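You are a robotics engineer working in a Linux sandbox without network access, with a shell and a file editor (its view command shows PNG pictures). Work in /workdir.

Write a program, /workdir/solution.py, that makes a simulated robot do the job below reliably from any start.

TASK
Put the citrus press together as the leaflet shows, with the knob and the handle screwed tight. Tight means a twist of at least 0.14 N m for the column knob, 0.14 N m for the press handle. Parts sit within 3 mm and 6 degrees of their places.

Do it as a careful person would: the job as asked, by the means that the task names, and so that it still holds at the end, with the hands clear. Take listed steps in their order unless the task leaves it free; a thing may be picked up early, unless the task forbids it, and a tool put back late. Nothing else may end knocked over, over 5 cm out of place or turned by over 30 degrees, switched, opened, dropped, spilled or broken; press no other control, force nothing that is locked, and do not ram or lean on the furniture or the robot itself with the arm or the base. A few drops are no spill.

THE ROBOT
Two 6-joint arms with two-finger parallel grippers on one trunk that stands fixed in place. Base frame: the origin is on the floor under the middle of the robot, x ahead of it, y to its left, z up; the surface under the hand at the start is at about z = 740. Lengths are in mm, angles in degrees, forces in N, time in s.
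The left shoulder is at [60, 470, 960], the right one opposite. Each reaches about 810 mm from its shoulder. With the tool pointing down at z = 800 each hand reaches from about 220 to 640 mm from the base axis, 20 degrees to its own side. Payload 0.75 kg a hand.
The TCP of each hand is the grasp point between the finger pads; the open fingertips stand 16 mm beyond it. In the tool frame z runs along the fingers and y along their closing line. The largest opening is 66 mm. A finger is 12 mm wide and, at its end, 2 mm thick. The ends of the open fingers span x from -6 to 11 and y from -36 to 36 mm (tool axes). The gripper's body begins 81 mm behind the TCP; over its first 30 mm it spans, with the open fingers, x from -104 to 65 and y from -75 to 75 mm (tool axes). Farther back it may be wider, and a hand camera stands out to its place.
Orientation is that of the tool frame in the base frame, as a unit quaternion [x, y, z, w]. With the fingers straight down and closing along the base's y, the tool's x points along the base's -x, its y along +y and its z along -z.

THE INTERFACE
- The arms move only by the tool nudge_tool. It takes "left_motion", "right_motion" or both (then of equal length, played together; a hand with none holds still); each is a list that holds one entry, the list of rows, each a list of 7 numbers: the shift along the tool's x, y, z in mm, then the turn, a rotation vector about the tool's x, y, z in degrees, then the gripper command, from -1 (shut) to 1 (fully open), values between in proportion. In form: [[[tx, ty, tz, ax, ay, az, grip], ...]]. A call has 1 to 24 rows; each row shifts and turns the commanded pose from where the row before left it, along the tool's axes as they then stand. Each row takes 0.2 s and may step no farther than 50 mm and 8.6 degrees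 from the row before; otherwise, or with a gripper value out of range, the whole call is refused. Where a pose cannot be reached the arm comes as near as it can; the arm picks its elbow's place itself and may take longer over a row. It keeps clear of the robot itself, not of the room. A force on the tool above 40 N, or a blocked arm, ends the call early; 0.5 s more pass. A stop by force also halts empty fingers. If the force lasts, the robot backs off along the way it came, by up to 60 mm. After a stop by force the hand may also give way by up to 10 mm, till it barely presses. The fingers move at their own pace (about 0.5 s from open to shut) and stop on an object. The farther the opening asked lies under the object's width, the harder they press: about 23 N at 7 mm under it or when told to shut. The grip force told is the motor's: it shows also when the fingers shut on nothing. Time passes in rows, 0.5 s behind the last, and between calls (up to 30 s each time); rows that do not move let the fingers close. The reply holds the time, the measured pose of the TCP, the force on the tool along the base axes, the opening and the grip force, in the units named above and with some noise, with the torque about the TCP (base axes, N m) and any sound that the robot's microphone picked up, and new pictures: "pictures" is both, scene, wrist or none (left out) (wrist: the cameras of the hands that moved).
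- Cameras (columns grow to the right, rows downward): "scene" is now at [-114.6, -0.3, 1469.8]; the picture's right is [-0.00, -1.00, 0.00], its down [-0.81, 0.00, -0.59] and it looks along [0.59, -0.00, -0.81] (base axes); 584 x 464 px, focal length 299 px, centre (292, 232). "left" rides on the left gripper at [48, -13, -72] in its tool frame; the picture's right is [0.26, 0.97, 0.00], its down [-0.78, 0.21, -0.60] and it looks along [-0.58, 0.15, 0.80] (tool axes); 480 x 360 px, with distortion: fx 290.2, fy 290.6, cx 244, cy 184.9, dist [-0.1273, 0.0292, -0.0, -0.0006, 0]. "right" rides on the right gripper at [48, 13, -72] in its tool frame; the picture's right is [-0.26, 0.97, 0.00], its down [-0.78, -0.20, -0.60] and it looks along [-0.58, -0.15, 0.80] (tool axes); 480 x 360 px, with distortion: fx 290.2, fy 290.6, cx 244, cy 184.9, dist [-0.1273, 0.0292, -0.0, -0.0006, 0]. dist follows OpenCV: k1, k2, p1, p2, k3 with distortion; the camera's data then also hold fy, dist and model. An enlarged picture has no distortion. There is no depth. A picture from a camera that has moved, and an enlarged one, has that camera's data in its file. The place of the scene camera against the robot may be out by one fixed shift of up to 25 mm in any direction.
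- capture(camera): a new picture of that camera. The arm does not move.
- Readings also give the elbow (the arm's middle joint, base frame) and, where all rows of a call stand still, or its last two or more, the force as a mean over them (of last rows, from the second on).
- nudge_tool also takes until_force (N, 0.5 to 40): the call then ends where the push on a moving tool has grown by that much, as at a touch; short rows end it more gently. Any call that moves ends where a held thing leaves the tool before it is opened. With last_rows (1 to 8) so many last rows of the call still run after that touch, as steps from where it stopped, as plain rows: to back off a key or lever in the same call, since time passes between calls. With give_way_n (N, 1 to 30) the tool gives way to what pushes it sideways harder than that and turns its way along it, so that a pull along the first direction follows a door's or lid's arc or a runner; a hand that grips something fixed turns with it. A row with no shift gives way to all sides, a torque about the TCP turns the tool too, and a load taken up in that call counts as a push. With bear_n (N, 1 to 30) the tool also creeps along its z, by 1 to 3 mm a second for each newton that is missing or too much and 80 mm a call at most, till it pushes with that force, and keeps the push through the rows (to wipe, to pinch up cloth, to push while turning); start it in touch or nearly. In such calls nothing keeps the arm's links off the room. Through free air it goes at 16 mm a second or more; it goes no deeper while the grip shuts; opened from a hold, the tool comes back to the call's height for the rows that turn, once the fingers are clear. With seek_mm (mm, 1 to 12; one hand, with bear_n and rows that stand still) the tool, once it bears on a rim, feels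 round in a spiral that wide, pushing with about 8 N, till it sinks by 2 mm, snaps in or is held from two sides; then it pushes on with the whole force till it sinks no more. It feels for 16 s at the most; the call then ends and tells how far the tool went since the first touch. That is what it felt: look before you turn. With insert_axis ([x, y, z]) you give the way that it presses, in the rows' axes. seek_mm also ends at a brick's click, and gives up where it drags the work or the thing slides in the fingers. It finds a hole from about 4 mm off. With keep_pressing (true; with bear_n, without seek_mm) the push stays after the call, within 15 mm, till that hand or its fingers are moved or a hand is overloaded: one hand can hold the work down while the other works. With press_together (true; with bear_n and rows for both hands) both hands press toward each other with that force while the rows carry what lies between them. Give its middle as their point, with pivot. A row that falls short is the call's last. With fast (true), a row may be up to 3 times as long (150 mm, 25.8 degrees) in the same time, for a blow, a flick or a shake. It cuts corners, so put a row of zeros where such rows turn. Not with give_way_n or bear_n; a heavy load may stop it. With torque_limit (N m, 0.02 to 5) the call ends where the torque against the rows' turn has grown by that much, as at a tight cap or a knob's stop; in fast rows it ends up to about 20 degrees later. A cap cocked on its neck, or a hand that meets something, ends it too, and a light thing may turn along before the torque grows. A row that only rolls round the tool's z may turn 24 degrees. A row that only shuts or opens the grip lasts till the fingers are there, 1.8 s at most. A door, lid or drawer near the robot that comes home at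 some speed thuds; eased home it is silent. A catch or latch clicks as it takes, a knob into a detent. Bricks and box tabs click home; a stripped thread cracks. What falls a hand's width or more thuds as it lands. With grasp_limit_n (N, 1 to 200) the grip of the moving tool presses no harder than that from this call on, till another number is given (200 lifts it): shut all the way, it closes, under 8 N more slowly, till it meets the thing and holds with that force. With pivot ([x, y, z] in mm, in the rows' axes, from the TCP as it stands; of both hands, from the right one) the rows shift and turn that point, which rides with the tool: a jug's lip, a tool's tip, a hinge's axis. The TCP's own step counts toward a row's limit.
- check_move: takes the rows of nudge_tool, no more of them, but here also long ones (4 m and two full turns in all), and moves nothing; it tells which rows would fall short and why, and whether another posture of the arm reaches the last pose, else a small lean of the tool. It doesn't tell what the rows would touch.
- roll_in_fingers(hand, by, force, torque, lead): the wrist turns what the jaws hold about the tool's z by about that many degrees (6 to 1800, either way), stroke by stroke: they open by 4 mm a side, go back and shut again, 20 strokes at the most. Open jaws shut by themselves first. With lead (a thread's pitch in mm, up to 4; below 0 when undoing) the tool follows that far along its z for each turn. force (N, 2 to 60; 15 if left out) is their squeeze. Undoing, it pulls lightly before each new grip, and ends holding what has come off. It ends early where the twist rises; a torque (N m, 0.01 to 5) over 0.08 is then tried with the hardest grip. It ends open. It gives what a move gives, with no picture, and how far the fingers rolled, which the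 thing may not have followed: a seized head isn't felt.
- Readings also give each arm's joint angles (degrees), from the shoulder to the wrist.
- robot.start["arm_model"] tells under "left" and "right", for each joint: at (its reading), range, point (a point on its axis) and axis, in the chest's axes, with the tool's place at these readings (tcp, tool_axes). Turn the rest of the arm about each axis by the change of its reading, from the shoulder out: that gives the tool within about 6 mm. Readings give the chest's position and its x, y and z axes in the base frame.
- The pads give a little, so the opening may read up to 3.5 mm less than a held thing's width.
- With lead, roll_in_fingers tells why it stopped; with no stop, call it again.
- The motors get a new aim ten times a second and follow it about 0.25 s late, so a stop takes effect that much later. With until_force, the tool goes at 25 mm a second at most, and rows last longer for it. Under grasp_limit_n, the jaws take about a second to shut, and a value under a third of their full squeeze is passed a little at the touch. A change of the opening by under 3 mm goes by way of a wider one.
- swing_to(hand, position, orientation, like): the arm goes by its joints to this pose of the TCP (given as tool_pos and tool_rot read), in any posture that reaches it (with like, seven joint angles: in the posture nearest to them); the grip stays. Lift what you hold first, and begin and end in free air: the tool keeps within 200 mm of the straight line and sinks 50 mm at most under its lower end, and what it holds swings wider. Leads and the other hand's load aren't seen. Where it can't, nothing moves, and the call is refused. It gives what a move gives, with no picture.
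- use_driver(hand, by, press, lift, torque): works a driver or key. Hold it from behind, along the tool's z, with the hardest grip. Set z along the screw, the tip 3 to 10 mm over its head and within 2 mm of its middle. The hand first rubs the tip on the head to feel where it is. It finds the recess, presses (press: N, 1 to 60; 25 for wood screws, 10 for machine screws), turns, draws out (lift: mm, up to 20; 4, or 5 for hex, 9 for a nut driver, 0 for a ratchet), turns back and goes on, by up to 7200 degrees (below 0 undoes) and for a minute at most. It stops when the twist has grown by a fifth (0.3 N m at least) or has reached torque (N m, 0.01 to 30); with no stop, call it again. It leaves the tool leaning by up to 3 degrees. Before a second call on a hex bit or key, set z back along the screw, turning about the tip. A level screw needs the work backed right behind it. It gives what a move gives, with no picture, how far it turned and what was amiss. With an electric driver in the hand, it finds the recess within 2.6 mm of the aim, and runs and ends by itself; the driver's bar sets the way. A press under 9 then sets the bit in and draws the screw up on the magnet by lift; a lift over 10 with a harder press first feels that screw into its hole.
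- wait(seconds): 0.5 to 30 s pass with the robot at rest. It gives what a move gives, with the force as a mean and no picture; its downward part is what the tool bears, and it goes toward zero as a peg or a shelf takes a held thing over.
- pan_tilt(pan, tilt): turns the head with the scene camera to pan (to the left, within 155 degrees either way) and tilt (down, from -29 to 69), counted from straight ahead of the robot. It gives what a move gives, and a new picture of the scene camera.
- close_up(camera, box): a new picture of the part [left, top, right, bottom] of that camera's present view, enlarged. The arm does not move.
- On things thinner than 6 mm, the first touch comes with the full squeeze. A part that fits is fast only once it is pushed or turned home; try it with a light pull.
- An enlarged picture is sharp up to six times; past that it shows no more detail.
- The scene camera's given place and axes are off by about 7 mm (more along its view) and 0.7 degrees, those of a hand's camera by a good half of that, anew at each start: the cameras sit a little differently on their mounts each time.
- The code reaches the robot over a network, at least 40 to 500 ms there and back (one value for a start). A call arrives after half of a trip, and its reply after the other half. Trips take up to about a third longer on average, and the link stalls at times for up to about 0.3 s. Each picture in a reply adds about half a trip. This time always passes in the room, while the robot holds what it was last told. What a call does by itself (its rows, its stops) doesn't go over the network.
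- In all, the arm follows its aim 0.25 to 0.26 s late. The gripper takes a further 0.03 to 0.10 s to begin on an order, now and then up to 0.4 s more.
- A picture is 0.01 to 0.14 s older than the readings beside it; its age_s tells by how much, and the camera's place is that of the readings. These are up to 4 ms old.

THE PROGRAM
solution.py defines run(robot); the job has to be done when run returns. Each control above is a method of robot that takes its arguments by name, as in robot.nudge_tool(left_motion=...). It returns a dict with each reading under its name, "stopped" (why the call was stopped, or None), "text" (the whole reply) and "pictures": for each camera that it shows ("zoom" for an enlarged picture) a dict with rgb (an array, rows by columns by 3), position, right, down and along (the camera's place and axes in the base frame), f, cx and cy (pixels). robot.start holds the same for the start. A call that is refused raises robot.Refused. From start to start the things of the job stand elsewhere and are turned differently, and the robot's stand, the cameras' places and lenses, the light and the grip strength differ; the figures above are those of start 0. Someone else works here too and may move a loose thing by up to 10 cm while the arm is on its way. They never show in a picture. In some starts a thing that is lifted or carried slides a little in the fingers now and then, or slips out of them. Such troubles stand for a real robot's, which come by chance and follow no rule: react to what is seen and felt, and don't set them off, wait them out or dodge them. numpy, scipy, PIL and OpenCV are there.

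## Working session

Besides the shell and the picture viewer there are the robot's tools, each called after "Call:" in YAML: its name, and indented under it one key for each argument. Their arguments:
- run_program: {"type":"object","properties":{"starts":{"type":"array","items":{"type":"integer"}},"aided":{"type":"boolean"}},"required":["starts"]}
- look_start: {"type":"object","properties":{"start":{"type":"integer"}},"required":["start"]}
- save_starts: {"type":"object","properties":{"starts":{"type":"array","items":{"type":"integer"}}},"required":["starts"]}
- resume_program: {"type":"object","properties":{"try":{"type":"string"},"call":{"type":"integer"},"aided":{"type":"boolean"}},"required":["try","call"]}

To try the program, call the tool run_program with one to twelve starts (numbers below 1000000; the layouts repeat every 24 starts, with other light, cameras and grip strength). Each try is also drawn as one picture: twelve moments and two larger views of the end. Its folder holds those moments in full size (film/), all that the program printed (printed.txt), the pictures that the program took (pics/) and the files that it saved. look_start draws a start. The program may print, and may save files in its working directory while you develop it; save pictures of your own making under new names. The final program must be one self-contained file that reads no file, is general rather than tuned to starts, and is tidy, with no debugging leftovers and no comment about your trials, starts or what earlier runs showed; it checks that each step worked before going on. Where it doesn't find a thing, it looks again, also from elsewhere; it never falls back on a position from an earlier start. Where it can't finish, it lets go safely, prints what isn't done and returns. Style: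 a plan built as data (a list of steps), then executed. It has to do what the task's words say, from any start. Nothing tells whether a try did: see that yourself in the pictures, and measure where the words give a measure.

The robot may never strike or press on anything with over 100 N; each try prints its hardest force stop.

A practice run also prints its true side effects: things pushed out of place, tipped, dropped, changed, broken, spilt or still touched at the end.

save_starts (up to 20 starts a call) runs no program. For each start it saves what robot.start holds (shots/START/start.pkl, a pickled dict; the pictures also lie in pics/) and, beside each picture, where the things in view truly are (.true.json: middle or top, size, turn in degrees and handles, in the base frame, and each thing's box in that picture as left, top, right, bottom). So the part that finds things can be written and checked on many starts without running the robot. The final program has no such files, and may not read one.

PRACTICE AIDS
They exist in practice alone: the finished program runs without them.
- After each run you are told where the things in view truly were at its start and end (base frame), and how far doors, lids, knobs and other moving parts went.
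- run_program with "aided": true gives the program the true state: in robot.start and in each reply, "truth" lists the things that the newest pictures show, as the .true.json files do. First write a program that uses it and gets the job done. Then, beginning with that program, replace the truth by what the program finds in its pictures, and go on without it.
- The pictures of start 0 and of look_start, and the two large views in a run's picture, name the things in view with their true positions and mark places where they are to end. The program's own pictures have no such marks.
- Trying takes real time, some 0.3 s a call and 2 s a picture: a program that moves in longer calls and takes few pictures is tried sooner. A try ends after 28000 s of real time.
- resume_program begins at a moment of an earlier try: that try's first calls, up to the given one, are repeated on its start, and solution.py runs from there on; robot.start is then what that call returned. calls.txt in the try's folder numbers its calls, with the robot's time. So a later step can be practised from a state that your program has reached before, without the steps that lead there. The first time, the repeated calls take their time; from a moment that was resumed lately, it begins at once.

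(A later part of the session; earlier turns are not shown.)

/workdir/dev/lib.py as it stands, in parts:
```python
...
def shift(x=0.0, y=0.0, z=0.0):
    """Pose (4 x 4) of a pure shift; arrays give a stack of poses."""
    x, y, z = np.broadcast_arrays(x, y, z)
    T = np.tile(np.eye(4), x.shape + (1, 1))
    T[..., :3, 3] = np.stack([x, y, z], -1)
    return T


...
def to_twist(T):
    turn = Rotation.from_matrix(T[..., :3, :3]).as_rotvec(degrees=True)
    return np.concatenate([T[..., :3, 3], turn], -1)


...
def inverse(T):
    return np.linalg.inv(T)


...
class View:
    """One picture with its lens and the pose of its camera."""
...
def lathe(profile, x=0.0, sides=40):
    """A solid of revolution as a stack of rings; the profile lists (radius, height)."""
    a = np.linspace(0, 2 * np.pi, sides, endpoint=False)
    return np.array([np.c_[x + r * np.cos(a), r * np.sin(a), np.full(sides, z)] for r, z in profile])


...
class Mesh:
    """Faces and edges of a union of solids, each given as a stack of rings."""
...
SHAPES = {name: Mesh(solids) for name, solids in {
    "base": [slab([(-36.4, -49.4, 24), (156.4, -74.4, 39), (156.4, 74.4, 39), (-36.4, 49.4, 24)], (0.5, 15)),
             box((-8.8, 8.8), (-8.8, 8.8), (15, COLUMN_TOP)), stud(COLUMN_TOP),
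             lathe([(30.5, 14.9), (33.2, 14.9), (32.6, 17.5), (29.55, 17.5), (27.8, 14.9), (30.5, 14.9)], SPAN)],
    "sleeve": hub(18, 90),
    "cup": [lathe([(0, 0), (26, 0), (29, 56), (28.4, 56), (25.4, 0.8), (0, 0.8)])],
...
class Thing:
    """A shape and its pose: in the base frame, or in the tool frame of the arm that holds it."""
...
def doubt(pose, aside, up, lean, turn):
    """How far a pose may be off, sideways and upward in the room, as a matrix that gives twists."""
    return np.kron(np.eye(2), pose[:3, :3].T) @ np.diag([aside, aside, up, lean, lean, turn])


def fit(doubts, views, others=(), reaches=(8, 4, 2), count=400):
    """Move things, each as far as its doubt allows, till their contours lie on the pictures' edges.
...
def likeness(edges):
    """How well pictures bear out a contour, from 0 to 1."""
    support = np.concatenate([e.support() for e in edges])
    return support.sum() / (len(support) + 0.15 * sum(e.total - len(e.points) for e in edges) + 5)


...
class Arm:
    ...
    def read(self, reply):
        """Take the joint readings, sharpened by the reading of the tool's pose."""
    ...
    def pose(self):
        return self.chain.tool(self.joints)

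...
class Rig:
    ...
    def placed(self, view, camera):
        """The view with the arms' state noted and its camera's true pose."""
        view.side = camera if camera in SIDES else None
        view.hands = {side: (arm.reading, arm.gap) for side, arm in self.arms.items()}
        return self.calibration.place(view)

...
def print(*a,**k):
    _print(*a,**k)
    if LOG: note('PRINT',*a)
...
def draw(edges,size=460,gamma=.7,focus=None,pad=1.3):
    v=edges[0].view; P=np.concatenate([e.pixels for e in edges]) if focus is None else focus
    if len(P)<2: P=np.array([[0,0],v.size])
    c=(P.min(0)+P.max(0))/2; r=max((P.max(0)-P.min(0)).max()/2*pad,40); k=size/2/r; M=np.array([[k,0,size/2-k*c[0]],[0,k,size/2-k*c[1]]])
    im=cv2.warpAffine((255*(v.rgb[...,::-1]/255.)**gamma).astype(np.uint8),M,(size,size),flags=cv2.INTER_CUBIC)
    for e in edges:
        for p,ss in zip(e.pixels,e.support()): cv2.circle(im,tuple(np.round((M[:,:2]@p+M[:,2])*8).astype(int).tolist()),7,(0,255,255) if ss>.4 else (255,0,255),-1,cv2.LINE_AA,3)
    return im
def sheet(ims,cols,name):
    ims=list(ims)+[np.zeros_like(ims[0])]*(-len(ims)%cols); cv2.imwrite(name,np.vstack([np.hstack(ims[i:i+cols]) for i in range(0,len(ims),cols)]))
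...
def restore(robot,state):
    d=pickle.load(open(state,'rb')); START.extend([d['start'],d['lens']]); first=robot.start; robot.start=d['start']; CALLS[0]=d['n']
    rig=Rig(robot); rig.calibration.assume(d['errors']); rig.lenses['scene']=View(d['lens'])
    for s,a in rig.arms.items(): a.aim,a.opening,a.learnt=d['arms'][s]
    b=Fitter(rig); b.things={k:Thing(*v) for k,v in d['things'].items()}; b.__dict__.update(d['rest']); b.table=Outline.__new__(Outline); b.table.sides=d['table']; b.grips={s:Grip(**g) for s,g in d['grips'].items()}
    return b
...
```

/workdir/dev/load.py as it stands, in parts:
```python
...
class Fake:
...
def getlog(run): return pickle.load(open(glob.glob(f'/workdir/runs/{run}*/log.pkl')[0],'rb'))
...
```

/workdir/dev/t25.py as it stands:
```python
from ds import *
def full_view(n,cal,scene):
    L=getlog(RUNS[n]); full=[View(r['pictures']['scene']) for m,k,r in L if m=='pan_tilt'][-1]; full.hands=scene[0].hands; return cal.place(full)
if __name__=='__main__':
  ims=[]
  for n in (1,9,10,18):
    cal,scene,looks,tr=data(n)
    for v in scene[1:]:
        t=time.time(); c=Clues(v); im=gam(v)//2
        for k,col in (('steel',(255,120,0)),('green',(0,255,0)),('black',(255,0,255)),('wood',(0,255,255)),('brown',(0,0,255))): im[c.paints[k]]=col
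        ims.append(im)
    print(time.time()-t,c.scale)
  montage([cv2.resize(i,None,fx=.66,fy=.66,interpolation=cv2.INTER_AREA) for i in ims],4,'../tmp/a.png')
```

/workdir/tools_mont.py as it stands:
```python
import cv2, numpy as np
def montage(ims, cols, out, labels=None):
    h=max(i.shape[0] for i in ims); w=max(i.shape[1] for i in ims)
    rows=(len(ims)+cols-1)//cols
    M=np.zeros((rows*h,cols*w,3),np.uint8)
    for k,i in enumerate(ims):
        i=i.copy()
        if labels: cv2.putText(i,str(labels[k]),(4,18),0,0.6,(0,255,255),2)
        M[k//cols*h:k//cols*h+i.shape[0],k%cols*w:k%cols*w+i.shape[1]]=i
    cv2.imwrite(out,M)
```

```bash
cd /workdir; ls runs | tail -20; cat dev/n.sh dev/fs.py dev/ed.py dev/load.py; grep -n "STATE" runs/025_start*/notes.txt | grep -E "head_on|spring_on"; awk '/STATE head_on/{f=1} f' runs/025_start1/notes.txt | head -70 | cut -c1-200
```

```text
020_start19
020_start20
020_start21
020_start5
020_start6
020_start7
020_start8
020_start9
021_start0
021_start3
021_start5
022_start3
023_start3
024_start3
025_start0
025_start1
025_start14
025_start3
025_start5
025_start9
#!/bin/bash
# usage: n.sh run from to  -> notes between call numbers
awk -v a=${2:-0} -v b=${3:-99999} '$1>=a && $1<=b' /workdir/runs/$1/notes.txt | sed 's/np.float64(\([^)]*\))/\1/g; s/  */ /g' | cut -c1-${4:-170}
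import sys,glob,cv2,numpy as np
run=sys.argv[1]; fs=[]
for a in sys.argv[2:]:
    lo,hi=(map(int,a.split('-')) if '-' in a else (int(a),int(a)))
    fs+=[f for f in sorted(glob.glob(f'/workdir/runs/{run}/fit_*.jpg')) if lo<=int(f.split('fit_')[1][:4])<=hi]
ims=[cv2.imread(f) for f in fs][:12]; cols=min(4,len(ims)) if len(ims)!=6 else 3
ims+=[np.zeros_like(ims[0])]*(-len(ims)%cols)
cv2.imwrite('/workdir/tmp/a.png',np.vstack([np.hstack(ims[i:i+cols]) for i in range(0,len(ims),cols)]))
import glob
def sub(f,a,b):
    f=glob.glob(f'/workdir/src/{f}*')[0]; s=open(f).read(); assert s.count(a)==1,(f,a,s.count(a)); open(f,'w').write(s.replace(a,b))
def between(f,a,z,b):
    f=glob.glob(f'/workdir/src/{f}*')[0]; s=open(f).read(); assert s.count(a)==1,(f,a,s.count(a)); i=s.index(a); j=s.index(z,i+1) if z else len(s); open(f,'w').write(s[:i]+b+s[j:])
import pickle,sys,time,os,glob
sys.path.insert(0,'/workdir/dev'); sys.path.insert(0,'/workdir')
from lib import *
from tools_mont import montage
np.set_printoptions(precision=2,suppress=True,linewidth=170)
class Fake:
    def __init__(s,start): s.start=start
def getlog(run): return pickle.load(open(glob.glob(f'/workdir/runs/{run}*/log.pkl')[0],'rb'))
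def load(run,calibrate=True):
    LOG=getlog(run); run=os.path.basename(glob.glob(f'/workdir/runs/{run}*')[0])
    rig=Rig(Fake(LOG[0][2])); cal=rig.calibration
    scene=[];looks=[];truth={}
    for i,(n,k,r) in enumerate(LOG):
        if 'left_tool_pos' in r:
            for a in rig.arms.values(): a.read(r)
        for t in r.get('truth',[]): truth.setdefault(t['name'],t)
        if n=='start': continue
        for cam,p in r.get('pictures',{}).items():
            v=View(p); v.index=i; v.kind=cam
            if cam=='zoom': cam=k['camera']
            if cam!='scene': looks.append(v)
            elif v.kind=='zoom': scene.append(v)
            rig.placed(v,cam)
    f=f'/workdir/runs/{run}/cal.npy'
    if calibrate and os.path.exists(f): cal.assume(np.load(f))
    elif calibrate:
        t=time.time(); g=cal.adjust(scene[:3],looks[:50] if run.startswith('004') else looks[:12 if run<'008' else 16]); np.save(f,cal.errors); print(run,g,round(time.time()-t,1),'s')
    for v in scene+looks: cal.place(v)
    return cal,scene,looks,truth
def trace(run,side):
    """per call: commanded joints per row and reading after"""
    LOG=getlog(run); rig=Rig(Fake(LOG[0][2])); a=rig.arms[side]; aim=a.reading; out=[]
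    for i,(n,k,r) in enumerate(LOG):
        aims=None
        if n=='swing_to' and k['hand']==side: aim=np.array(k['like'])[JOINTS]; aims=[aim]
        if n=='nudge_tool' and side+'_motion' in k:
            aims=[]
            for row in k[side+'_motion'][0]: aim=a.told_chain.solve(a.told_chain.tool(aim)@from_twist(row[:6]),aim); aims.append(aim)
        if 'left_tool_pos' in r: a.read(r); out.append((i,n,r['t'],aims,aim,a.reading,r))
    return out
def gam(v,g=.7): return (255*(v.rgb[...,::-1]/255.)**g).astype(np.uint8)
runs/025_start0/notes.txt:151:527 1024s STATE spring_on
runs/025_start0/notes.txt:181:613 1156s STATE head_on
runs/025_start1/notes.txt:164:559 926s STATE spring_on
runs/025_start1/notes.txt:186:622 1017s STATE head_on
runs/025_start3/notes.txt:141:480 944s STATE spring_on
runs/025_start3/notes.txt:171:567 1084s STATE head_on
runs/025_start5/notes.txt:175:582 944s STATE spring_on
runs/025_start5/notes.txt:197:647 1038s STATE head_on
runs/025_start9/notes.txt:211:696 1459s STATE spring_on
runs/025_start9/notes.txt:233:766 1589s STATE head_on
622 1017s STATE head_on
632 1035s base 0.61 [0.7 0.4 0.  0.  0.  0.3]
632 1035s survey leaf64 base73 peg 79 dryi56 hand87 knob60 missing [] cpu 117 real 983
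638 1044s again knob 0.38
638 1044s refit knob [51, 53] like 50/53
640 1048s PLAN knob R48w33 0.1 [  1.5  28.  142.3 -33.6 -40.1   6.4]
648 1059s refit knob [59] like 57/51
648 1059s approach moved [ 0.6 -0.2  0.2]
650 1064s at grip [-0.6  0.6  0.2  0.1 -0.2 -0.2]
651 1065s gap 32.0 33
652 1067s slide [ 0.8 -0.2 -0. ]
653 1069s slide [ 1.9 -0.1 -0.5]
656 1070s refit knob [49] like 31/30
656 1070s refit knob [49, 35, 50, 50, 24, 41, 25, 50, 49] like 24/30
656 1070s in hand [ 0.9  0.9 -0.7 -0.6 -0.1 -1.4]
656 1070s bring [44.5 25.7 72.1 -1.6 33.9  2.1] [44.6 25.2 68.4 -1.5 38.2  1.9]
667 1092s sight knob [-0.8 -0.7 26.7 -1.4 -0.6  0. ] moved [-0.  -0.   0.   7.1] [-0.1 -0.4  0.1  0. ] like 17/23/25 24/23/21
672 1096s sight knob [-0.6  0.3 18.2  0.1 -0.1 -0. ] moved [-0.5  0.2 -0.1  4. ] [ 0.1 -0.2  0.1  0.1] like 0/22/39 20/27/22
673 1098s aim [-0.9  0.3  0.5]
674 1101s entry [-0.   0.3  5. ]
678 1102s sight knob [ 0.3 -1.4  7.8 -0.4 -0.8 -0. ] moved [ 0.4 -0.5  0.1  6. ] [ 0.1 -1.4  0.   0.1] like 4/17/25 7/8/12
684 1108s sight knob [ 0.2 -1.1  7.5 -2.1  0.1 -0. ] moved [ 0.1 -0.6 -0.6  3. ] [ 0.  -0.1 -0.2  0.1] like 34/29 19/12
684 1108s STATE knob_on
689 1122s PLAN knob R48w33 75.0 [ 36.9  29.4  66.7  33.3  46.  -48.1]
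695 1130s refit knob [49] like 42/42
695 1130s approach moved [0.3 0.9 0.1]
702 1138s sight knob [ 0.2 -0.6  7.5 -0.8 -1.4 -0. ] moved [ 0.1 -0.  -0.2  1.2] [-0.   0.7 -0.1  0.1] like 46/27/37 15/7/24
708 1154s stroke 14 32.9 [ 1.7 -0.2  1.4] [ 0.5 -0.1  0.3]
715 1171s stroke 14 32.8 [ 0.9 -0.4 -0.6] [ 0.3 -0.1  0.3]
722 1189s stroke 14 32.3 [ 0.5 -0.4 -0. ] [0.3 0.  0.3]
731 1210s stroke 14 32.3 [ 1.  -0.3  0.9] [0.4 0.  0.3]
738 1227s stroke 14 32.4 [ 0.  -0.7  0. ] [0.3 0.  0.3]
745 1235s sight knob [ 0.2 -0.5  6.8 -0.9 -1.3 -0. ] moved [-0.3 -0.2 -0.6  0.4] [-0.2 -0.2  0.1  0.1] like 28/35/23 14/6/21
745 1235s PRINT With the knob: the knob does not look as it should.
756 1253s base 0.6 [-0.3 -1.7  0.   0.   0.  -0.2]
756 1253s survey leaf64 base73 peg 79 dryi56 hand87 missing [] cpu 130 real 1145
763 1265s refit knob [47, 47] like 43/45
765 1265s sight knob [ 0.2 -2.4  6.9 -2.3 -0.4 -0. ] moved [-0.1 -0.2  0.4  3.3] [ 0.3 -1.7 -0.8  0.1] like 39/35 16/21
765 1265s STATE knob_on
768 1274s PLAN knob R48w33 75.0 [ 36.9  29.2  67.1  33.6  45.6 -48.3]
774 1282s refit knob [47] like 39/42
774 1282s approach moved [ 0.6  0.6 -0.1]
781 1291s sight knob [ 0.2 -0.8  6.4 -0.2 -2.2 -0. ] moved [-0.2 -0.8 -0.2  1.7] [-0.1  0.6  0.2  0.1] like 51/23/27 14/7/20
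781 1291s PRINT With the knob: the knob does not look as it should.
792 1308s base 0.6 [-0.  -1.2  0.   0.   0.  -0. ]
792 1308s survey leaf64 base73 peg 79 dryi56 hand87 missing [] cpu 134 real 1179
799 1320s refit knob [47, 48] like 41/44
801 1320s sight knob [ 0.1 -2.6  6.8 -2.3 -0.3  0. ] moved [-0.2  0.6  0.7  2.8] [ 0.2 -1.7 -0.6  0.1] like 44/36 16/19
801 1320s STATE knob_on
804 1329s PLAN knob R48w33 75.0 [ 36.9  29.2  67.   33.4  45.7 -48.2]
810 1337s refit knob [47] like 39/44
810 1337s approach moved [ 0.5  0.1 -0.2]
817 1345s sight knob [ 0.2 -0.9  6.3 -0.4 -2.  -0. ] moved [-0.2 -0.6 -0.   2.9] [-0.1  0.5  0.2  0.1] like 48/25/28 16/5/18
817 1345s PRINT With the knob: the knob does not look as it should.
828 1362s base 0.6 [ 0.1 -1.4  0.   0.   0.  -0. ]
828 1362s survey leaf64 base73 peg 79 dryi56 hand87 missing [] cpu 139 real 1218
835 1374s refit knob [46, 48] like 42/43
837 1374s sight knob [-0.8 -1.3  6.2 -2.4 -0.3 -0. ] moved [-0.  -0.1  0.2  6.1] [-0.4 -0.9 -0.4  0.1] like 40/40 19/22
837 1374s STATE knob_on
840 1384s PLAN knob R48w33 75.0 [ 37.1  29.2  67.1  33.4  45.6 -48.1]
846 1392s refit knob [47] like 38/43
846 1392s approach moved [ 0.5  0.7 -0. ]
853 1400s sight knob [ 0.3 -0.8  6.3 -0.5 -2.1  0. ] moved [-0.5 -0.6  0.3  6.8] [0.5 0.  0.2 0.1] like 48/24/29 16/5/16
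857 1412s stroke 14 32.1 [ 1.2 -0.1 -0.5] [ 0.4 -0.   0.3]
865 1431s stroke 14 31.9 [ 1.  -0.3 -1.8] [ 0.4 -0.   0.3]
874 1452s stroke 14 32.5 [ 0.4 -0.4  0.7] [ 0.4 -0.   0.3]
883 1473s stroke 14 32.5 [ 0.2 -0.  -1.4] [ 0.3 -0.   0.2]
890 1490s stroke 14 32.5 [0.5 0.1 0.6] [0.3 0.1 0.3]
897 1499s sight knob [ 0.1 -0.3  5.  -0.4 -0.9 -0. ] moved [-0.2 -0.  -1.   4.2] [-0.1  0.2  0.3  0.1] like 33/29/24 14/5/7
897 1499s PRINT With the knob: the knob does not look as it should.
```

```bash
cd /workdir; python3 dev/fs.py 025_start1 667 672 678 702; ls runs/025_start1 | grep -v fit_ | head -30; cat runs/025_start1/calls.txt | sed -n 700,716p | cut -c1-220
```

```text
calls.txt
film
film.png
log.pkl
notes.txt
pics
printed.txt
solution.py
state_bracket_on.pkl
state_cup_on.pkl
state_funnel_on.pkl
state_head_on.pkl
state_knob_on.pkl
state_sleeve_on.pkl
state_spring_on.pkl
state_strainer_on.pkl
700 1138.2 s close_up
701 1138.4 s close_up
702 1138.6 s close_up
703 1141.7 s nudge_tool
704 1143.3 s nudge_tool
705 1144.9 s nudge_tool
706 1146.5 s nudge_tool
707 1148.4 s nudge_tool
708 1153.6 s nudge_tool
709 1154.4 s nudge_tool
710 1155.4 s nudge_tool
711 1160.7 s nudge_tool
712 1162.3 s nudge_tool
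713 1163.9 s nudge_tool
714 1166.0 s nudge_tool
715 1171.2 s nudge_tool
716 1172.0 s nudge_tool
```

View /workdir/tmp/a.png

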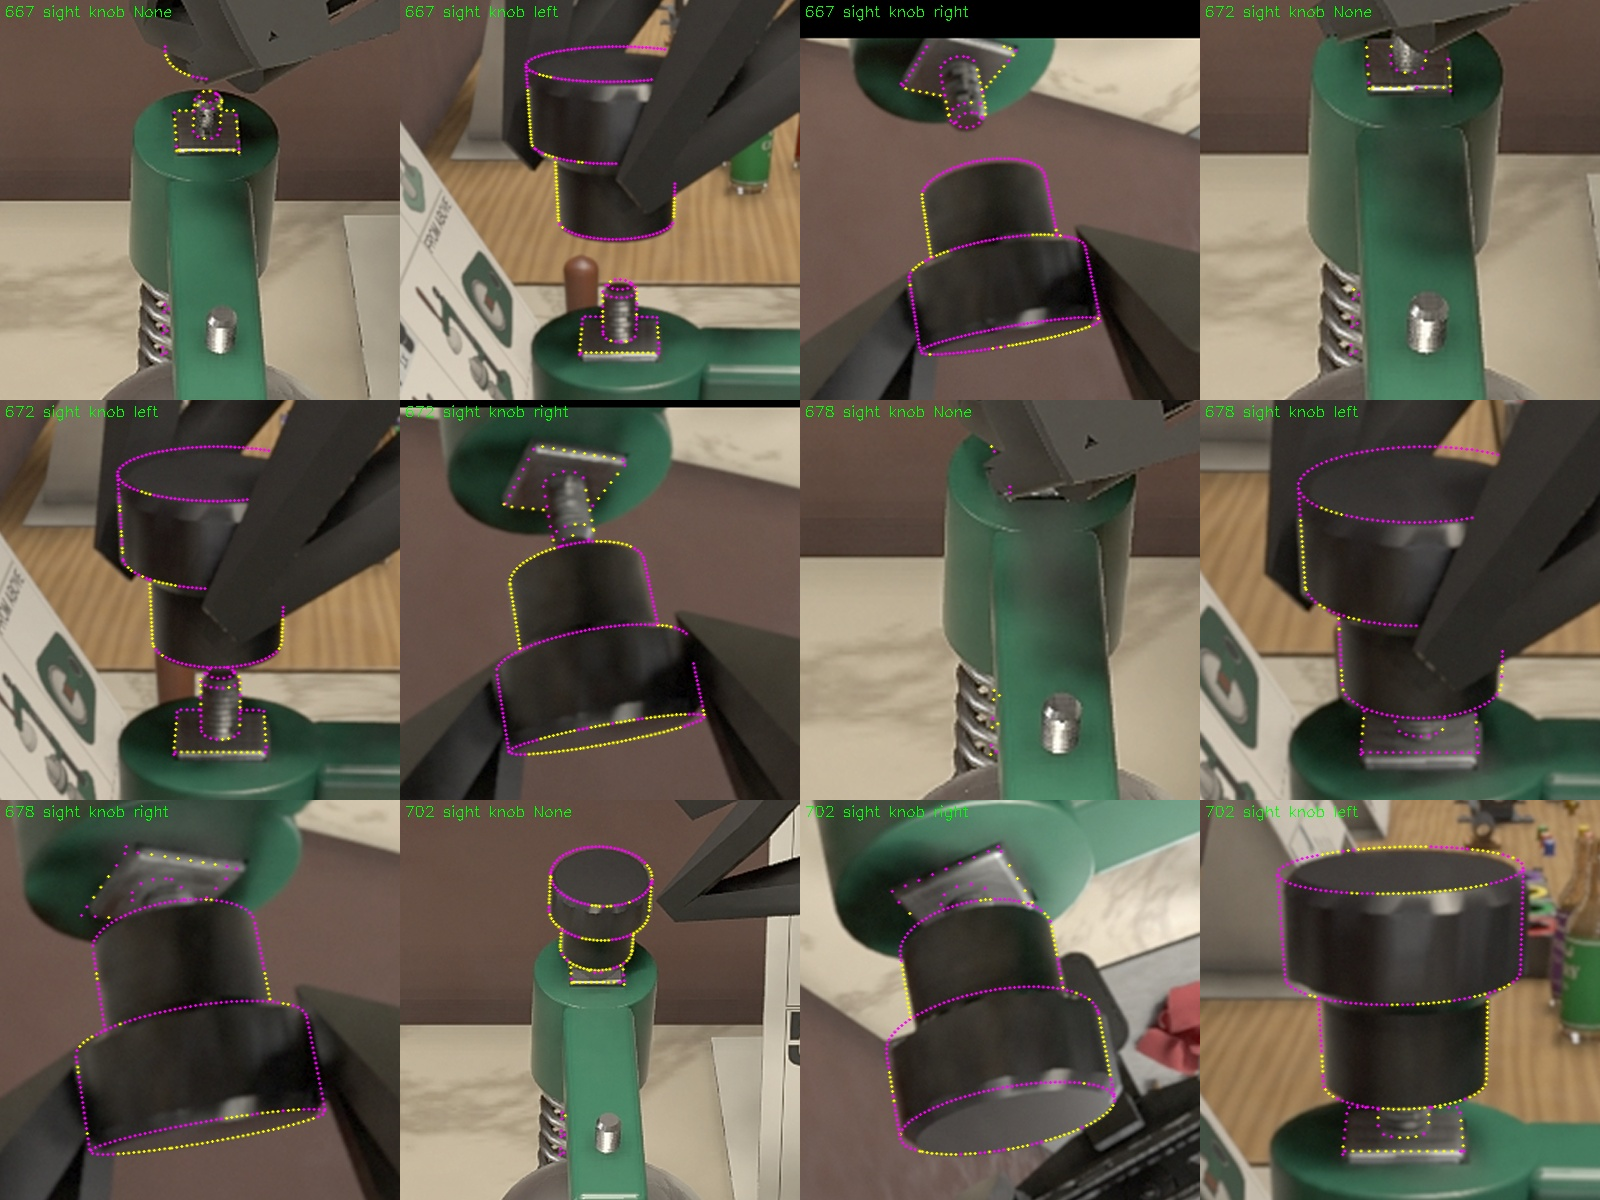

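```bash
cd /workdir; cat > dev/k1.py <<'EOF'
from load import *
import lib
def views_of(run,state,calls):
    LOG=getlog(run); b=restore(Fake(LOG[0][2]),f'/workdir/runs/{run}/state_{state}.pkl'); rig=b.rig; out={}
    for i,(n,k,r) in enumerate(LOG):
        if 'left_tool_pos' in r:
            for a in rig.arms.values(): a.read(r)
        if i in calls:
            for cam,p in r.get('pictures',{}).items(): out[i]=rig.placed(View(p),k['camera'])
    return b,out
if __name__=='__main__':
    data=[]
    for run in ('025_start1','025_start3','025_start0'):
        n=[int(l.split()[0]) for l in open(f'/workdir/runs/{run}/notes.txt') if 'sight knob' in l and l.split('like')[1].split()[0].count('/')==2][3:5]
        for c in n:
            b,v=views_of(run,'head_on',range(c-2,c+1)); data.append((b,list(v.values())))
    print(len(data))
    def make(p):
        rs,zs,rk,z0,z1,rt,h,rb=p
        return Mesh([lathe([(0,0),(rs,0),(rs,zs),(rb,zs),(rk,z0),(rk,z1),(rt,h),(0,h)])])
    for b,v in data:
        head=b.things['head']; k=Thing('knob',head.pose@shift(-.5,0,54)); b.things['knob']=k
        fit({k:doubt(k.pose,3,3,2,1),head:doubt(head.pose,2,1,.5,.5)},v,b.things.values(),(12,6,3,2))
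    def score(p,show=False):
        SHAPES['knob']=make(p); s=[]; ims=[]
        for b,v in data:
            k=Thing('knob',b.things['knob'].pose); head=Thing('head',b.things['head'].pose)
            e=fit({k:doubt(k.pose,3,3,2,1),head:doubt(head.pose,2,1,.5,.5)},v,[],(4,2),250); s.append(likeness(e[k]))
            if show: ims+=[draw(x,400) for x in e[k]]; print(to_twist(inverse(head.pose)@k.pose),likeness(e[k]),likeness(e[head]))
        if show: sheet(ims[:12],4,'/workdir/tmp/a.png')
        return np.mean(s)
    p=np.array([12,14,16.2,15.4,26.6,14.8,28,15]); best=score(p); print(best)
    for d in (.4,.2):
        for i in range(len(p)):
            for s in (d,-d):
                while True:
                    q=p.copy(); q[i]+=s; c=score(q)
                    if c>best+.002: best,p=c,q
                    else: break
        print(p,best)
    score(p,True)
EOF
cd dev; time python3 k1.py
```

```text
6
0.41101966293179565
[11.6 14.  15.8 15.4 26.6 14.8 28.4 15. ] 0.510507450751504
[11.8 14.  16.  15.4 26.6 14.8 28.4 15. ] 0.5433723299037163Traceback (most recent call last):
  File "/workdir/dev/k1.py", line 41, in <module>
    score(p,True)
    ~~~~~^^^^^^^^
  File "/workdir/dev/k1.py", line 29, in score
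    if show: ims+=[draw(x,400) for x in e[k]]; print(to_twist(inverse(head.pose)@k.pose),likeness(e[k]),likeness(e[head]))
                   ~~~~^^^^^^^
  File "/workdir/dev/lib.py", line 2023, in draw
    v=edges[0].view; P=np.concatenate([e.pixels for e in edges]) if focus is None else focus
      ~~~~~^^^
TypeError: 'Edges' object is not subscriptable

real	0m37.689s
user	0m37.295s
sys	0m2.484s
```

View /workdir/tmp/a.png

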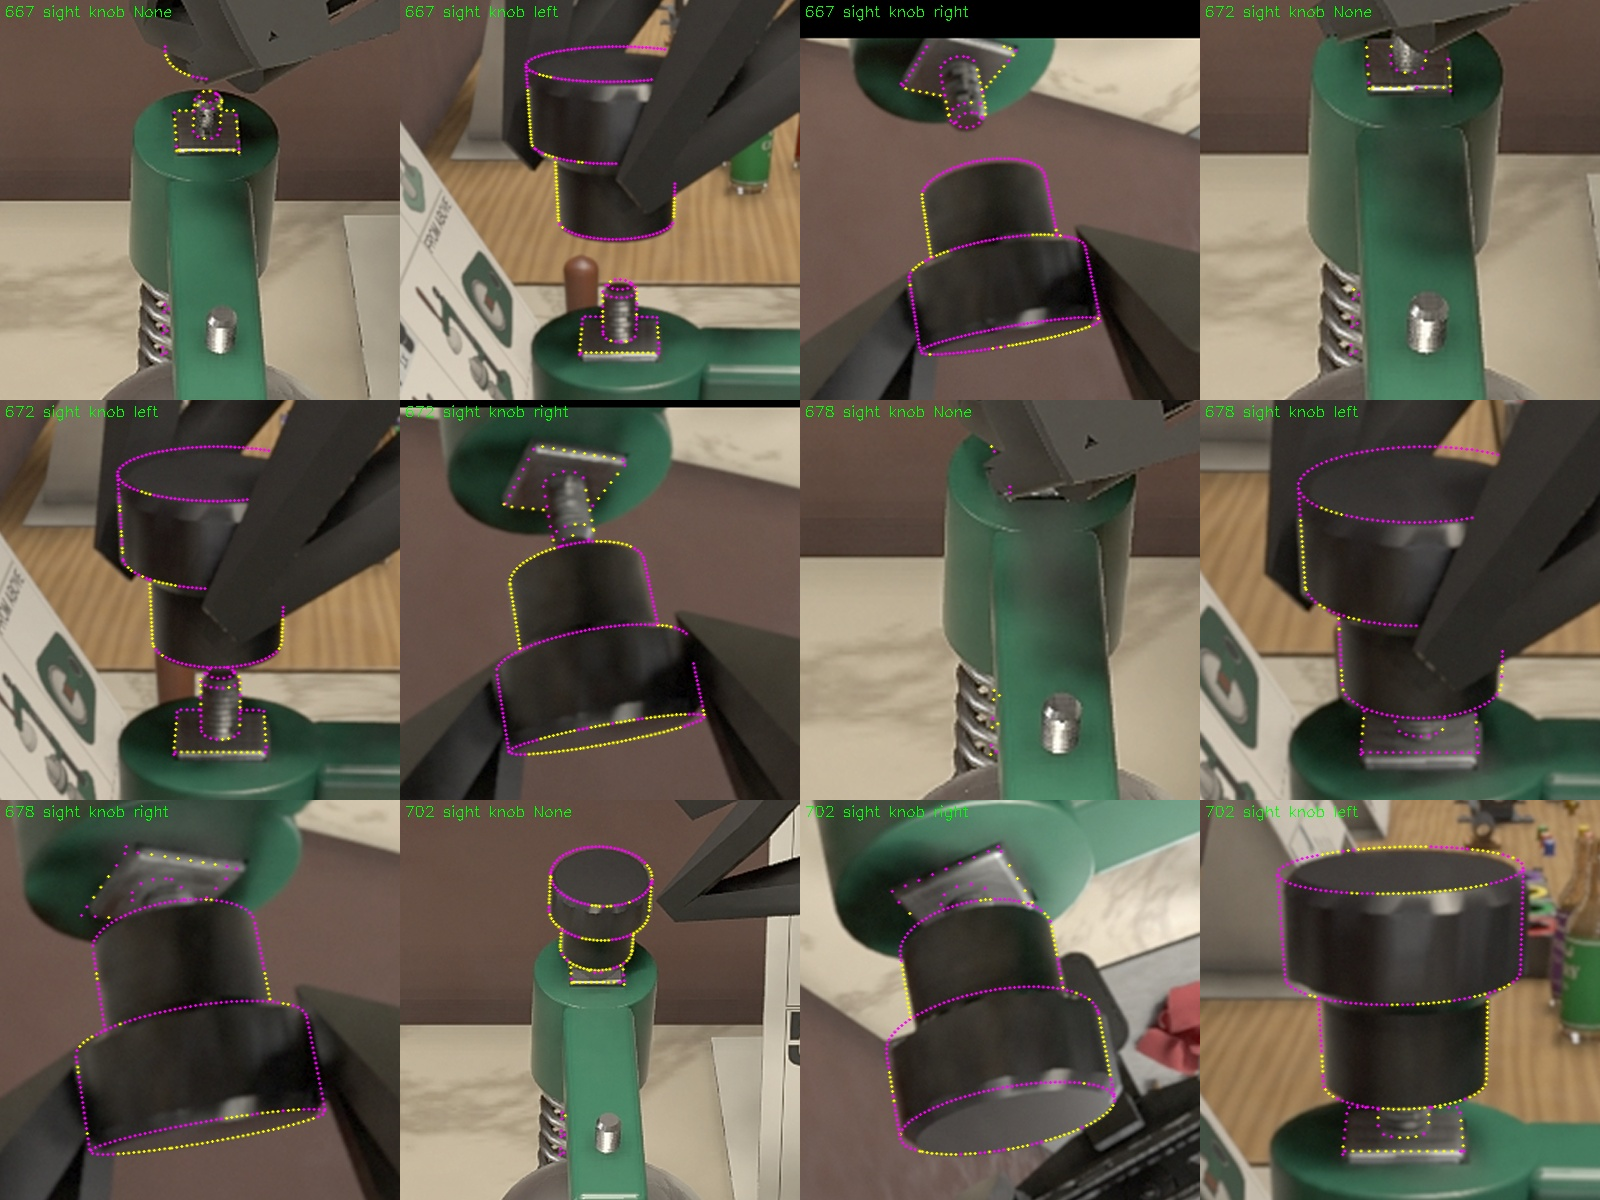

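```bash
cd /workdir/dev; python3 - <<'EOF'
s=open('k1.py').read()
s=s.replace("draw(x,400)","draw([x],400)")
i=s.index("    p=np.array([12,14")
s=s[:i]+'''    for prof in ([(11.8,0),(11.8,14),(15,14),(16,15.4),(16,26.6),(14.8,28.4),(0,28.4)],[(11.8,0),(11.8,14.6),(16,14.6),(16,28),(0,28)],
        [(11.8,0),(11.8,14.3),(15.4,14.3),(16,15.4),(16,26.4),(14.8,28.2),(0,28.2)],[(11.8,0),(11.8,14.3),(15.4,14.3),(16,15.4),(16,26.8),(15.2,28.2),(0,28.2)],[(11.4,0),(11.8,1),(11.8,14.1),(15.2,14.1),(16,15.4),(16,26.6),(15,28.3),(0,28.3)]):
        make=lambda p: Mesh([lathe([(0,0),*p])]); print(score(prof))
    score(prof,True)
'''
open('k1.py','w').write(s)
EOF
python3 k1.py
```

```text
6
0.5433723299037166
0.45005840726644847
0.5275537632199264
0.5070355698078886
0.49974555347269406
[-0.65  0.11 53.64 -0.33 -1.83  0.69] 0.5025762829261421 0.5283642520315854
[-0.7   0.48 52.33 -0.32 -1.11  0.6 ] 0.4616109061864382 0.47458479895623307
[-0.65  0.19 53.49  0.07 -1.51  0.57] 0.5027312229954457 0.43210160954385624
[ 0.12  0.34 52.33  0.1  -0.74  0.36] 0.46727544056737125 0.39405594524117427
[-0.21  0.07 53.37  0.37 -1.49  0.1 ] 0.5523144873714323 0.43432719041746726
[-0.31  0.02 53.44  0.36 -1.41  0.01] 0.5119649807893347 0.4263135390228358
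```

View /workdir/tmp/a.png

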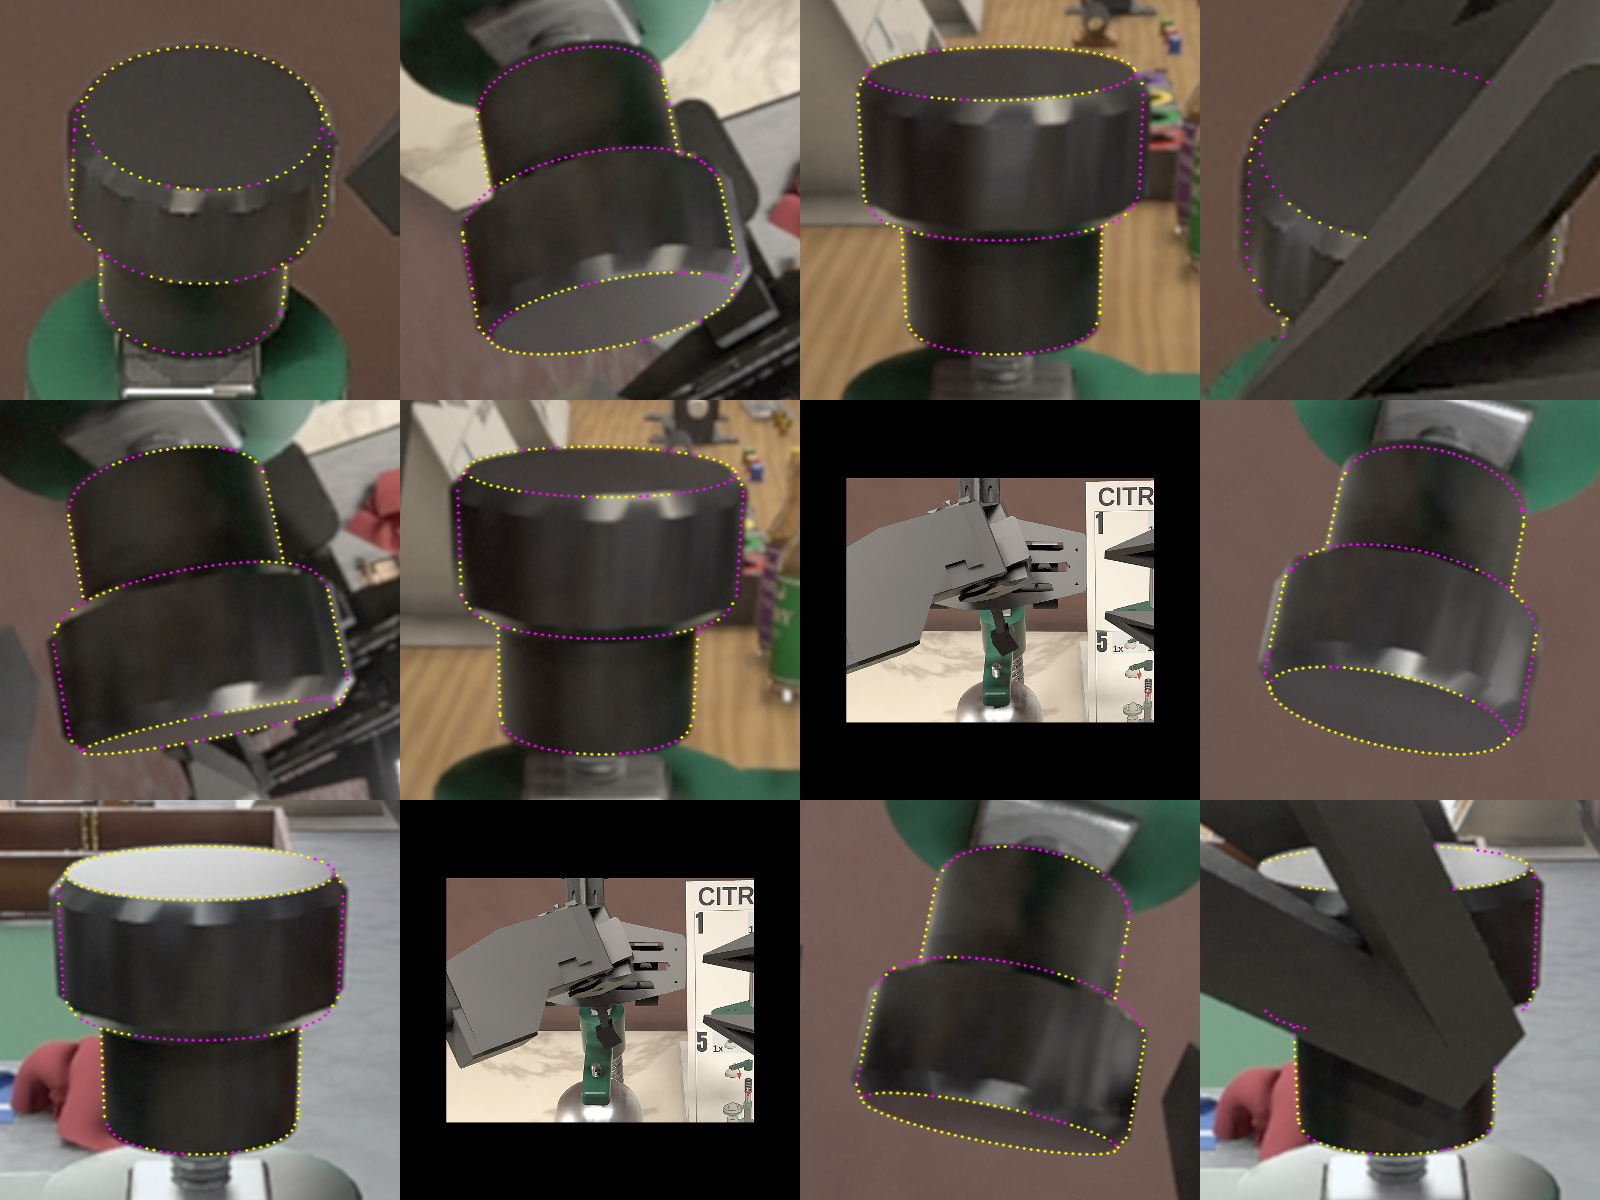

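```bash
cd /workdir; dev/n.sh 025_start14 0 140 | head -24; dev/n.sh 025_start9 440 700 | grep -v -E "slide|aim|entry|sight" | head -50; cat dev/plan1.py dev/allp.sh; ls tmp/found* | head -30 | tr '\n' ' '
```

```text
98 174s calibration {'left': 9, 'right': 9} 18
102 188s base 0.69 [ 0.2 -0.3 0.1 0. 0. 0. ]
102 188s survey leaf61 base70 peg 80 dryi90 hand62T90 brac86 head65 slee80 funn79 stra81 cup74 spri57 knob48 missing [] cpu 59 real 259
103 188s refit sleeve [81, 80, 65, 65, 70, 82] like 75
103 188s PLAN sleeve L120w36 0.0 [ 22.9 32.7 139.9 56.4 -56.5 -7.2]
104 221s PRINT With the sleeve: there is no free way for the arm.
108 238s base 0.69 [ 0. -0. 0.1 0. 0. 0. ]
108 238s survey leaf61 base70 peg 80 dryi90 hand62T90 brac86 head65 slee80 funn79 stra81 cup74 spri57 knob48 missing [] cpu 79 real 307
109 238s refit sleeve [84, 81, 68, 66, 67, 82] like 68
109 238s PLAN sleeve L120w36 0.0 [ 22.3 32.9 140.1 54.7 -56.6 -6.8]
110 243s PRINT With the sleeve: there is no free way for the arm.
114 259s base 0.69 [-0. 0. 0.1 0. 0. -0. ]
114 259s survey leaf61 base70 peg 80 dryi90 hand62T90 brac86 head65 slee80 funn79 stra81 cup74 spri57 knob48 missing [] cpu 97 real 338
115 259s refit sleeve [84, 83, 69, 68, 68, 83] like 68
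115 259s PLAN sleeve L120w36 0.0 [ 22.1 33. 140.1 54.3 -56.6 -6.6]
116 263s PRINT With the sleeve: there is no free way for the arm.
122 283s base 0.7 [0. 0. 0.1 0. 0. 0. ]
122 283s survey leaf61 base70 peg 80 dryi90 hand62T90 brac86 head65 slee80 funn79 stra81 cup74 spri57 knob48 missing [] cpu 118 real 372
123 283s refit sleeve [85, 84, 70, 68, 73, 84] like 71
123 283s PLAN sleeve L120w36 0.0 [ 21.9 33.1 140. 54.2 -56.6 -6.6]
124 288s PRINT With the sleeve: there is no free way for the arm.
128 311s base 0.69 [-0. -0. 0.1 0. 0. -0. ]
128 311s survey leaf61 base70 peg 80 dryi90 hand62T90 brac86 head65 slee80 funn79 stra81 cup74 spri57 knob48 missing [] cpu 144 real 414
129 311s refit sleeve [86, 85, 71, 69, 71, 85] like 72
441 887s STATE bracket_on
451 910s base 0.68 [-0.1 1.5 0. 0. -0. -0. ]
451 910s survey leaf62 base73 peg 73 dryi58 hand82 head74 funn78 stra83 knob61 spri49 missing [] cpu 113 real 877
457 922s refit funnel [74] like 61/61
459 929s PLAN funnel R54w3 0.0 [ 21.3 40.1 103. 57.2 70.4 -141.1]
466 941s refit funnel [71] like 38/61
466 941s approach moved [-0.6 -0.1 0.4]
468 947s at grip [0.2 1. 0.1 0. 0. 0.2]
469 948s gap 3.8 2.6
474 955s refit funnel [63] like 46/53
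474 955s in hand [ 2.5 2.2 -3.7 -0.9 -0.6 -2.2]
474 955s bring [ 54.5 47.3 68.6 61.2 31.4 -78.8] [ 54.5 43.2 66.6 53.2 34.8 -69.4]
494 988s STATE funnel_on
501 999s base 0.66 [ 0. -0. 0. 0. -0. 0.]
501 999s survey leaf62 base73 peg 73 dryi58 hand82 head74 stra83 knob61 spri49 missing [] cpu 119 real 955
507 1013s refit strainer [85] like 67/69
509 1020s PLAN strainer R42w46 1.8 [ 56.8 50.9 80.6 -61.8 31.4 94. ]
516 1038s refit strainer [57] like 51/19
516 1038s approach moved [0.1 0.9 0.3]
518 1045s at grip [-1.1 0.2 0.3 0.1 -0.1 -0.2]
519 1046s gap 46.8 46.5
524 1053s refit strainer [48] like 53/0
524 1053s refit strainer [48, 45, 47, 48, 24, 22, 11, 47, 48] like 54/0
524 1053s in hand [-0.9 0.6 0.3 -1.3 1. -0.9]
524 1053s bring [59.5 48.9 59.8 -1.5 28.1 0.9] [59.4 46.4 57.4 -1.3 33. 0.6]
553 1104s STATE strainer_on
562 1123s base 0.67 [ 0.3 0.1 0. 0. -0. 0. ]
562 1123s survey leaf62 base73 peg 73 dryi58 hand82 head74 knob61 spri49 missing [] cpu 130 real 1043
568 1136s again spring 0.68
568 1136s refit spring [66, 67, 61, 64, 64, 63, 61, 63, 62, 61, 66, 64, 61, 59, 64, 64] like 60/61
570 1153s PLAN spring L36w35 0.0 [ 28.2 48.8 74.8 -43.9 55.3 101.3]
572 1159s PRINT With the spring: the left arm stopped: out of reach.
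578 1165s base 0.66 [-0.4 -0. 0. 0. -0. -0. ]
578 1165s gone spring 0.32 0.49
578 1165s survey leaf62 base73 peg 73 dryi58 hand82 head74 knob61 missing ['spring'] cpu 167 real 1101
584 1203s search spring 380 0 0.11
589 1215s search spring 560 0 0.14
595 1229s search spring 380 -200 0.11
600 1240s search spring 560 -200 0.15
608 1261s search spring 380 200 0.14
613 1272s search spring 560 200 0.14
621 1296s search spring 380 -400 0.14
626 1304s search spring 560 -400 0.12
633 1322s search spring 380 400 0.16
638 1332s search spring 560 400 0.61
647 1354s again spring 0.63
647 1354s refit spring [66, 64, 63, 61, 63, 61, 64, 66, 60, 66, 63, 62, 65, 65, 62, 61] like 50/63
649 1371s PLAN spring L36w35 0.0 [ 4.8 50.3 71.7 42. 58.7 -102.5]
655 1380s refit spring [53] like 37/51
655 1380s approach moved [-0.1 1.1 0.3]
from t25 import *
def d(h): T=h.grip.pose; return f'{h.side[0].upper()}{angle_between(T[:3,2],np.array([0,0,-1.])):.0f}w{h.grip.width:.0f}'
if __name__=='__main__':
  for n in map(int,sys.argv[1:]):
    cal,scene,looks,tr=data(n); table=table_outline(scene); rig=Rig(Fake(getlog(RUNS[n])[0][2])); rig.calibration=cal
    th={k:Thing(k,p) for k,p in pickle.load(open(f'../tmp/found{n}.pkl','rb')).items()}; line=f'{n}'
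    if n==18: th['knob'].pose=shift(*move(th['knob'].pose,th['knob'].mesh.middle)[:2],TABLE)@SHAPES['knob'].resting(180); th['knob'].pose[:2,3]=402-7,-166+3
    for step in PLAN[:7]+sorted(PLAN[7:],key=lambda s:s.part!='knob'):
        name=step.part; part=PARTS[name]; t=time.time(); others=[t for t in th.values() if t.name!=name]
        spaces={s:Space(rig.arms[s],[(t.mesh,t.pose) for t in others]) for s in SIDES}; home=th[step.on].pose@shift(*step.at)
        ss=[Stance(th[name].pose),Stance(home@shift(z=6*(step.twist>0)),step.rise)]
        h,c=Holds(part,part.grips,ss,spaces).carries()
        if c>3: h,c=Holds(part,part.grips,ss+free_stances(part,table,others),spaces).carries()
        line+=f'|{name[:3]} {"NONE" if h is None else ",".join(d(x) for x in h[::2])} {c:.1f}'+(f' {time.time()-t:.0f}s' if time.time()-t>10 else '')
        th[name].pose=home
        if step.twist:
            t=time.time()
            try: h,arc=plan_strokes(part,home,spaces); line+=f' [{d(h)} {arc} {strain(spaces[h.side].chain,h.postures[2:]).max():.1f} {time.time()-t:.0f}s]'
            except Trouble: line+=' [NONE]'
    print(line,flush=True)
export OMP_NUM_THREADS=1 OPENBLAS_NUM_THREADS=1; (python3 plan1.py 0 1 2 3 4 5 6 7 8 9 10 11 > ../tmp/a.txt 2>&1 & python3 plan1.py 12 13 14 15 16 17 18 19 20 21 23 > ../tmp/b.txt 2>&1; wait); cat ../tmp/a.txt ../tmp/b.txt
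tmp/found0.pkl tmp/found1.pkl tmp/found10.pkl tmp/found11.pkl tmp/found12.pkl tmp/found13.pkl tmp/found14.pkl tmp/found15.pkl tmp/found16.pkl tmp/found17.pkl tmp/found18.pkl tmp/found19.pkl tmp/found2.pkl tmp/found20.pkl tmp/found21.pkl tmp/found23.pkl tmp/found3.pkl tmp/found4.pkl tmp/found5.pkl tmp/found6.pkl tmp/found7.pkl tmp/found8.pkl tmp/found9.pkl 
```

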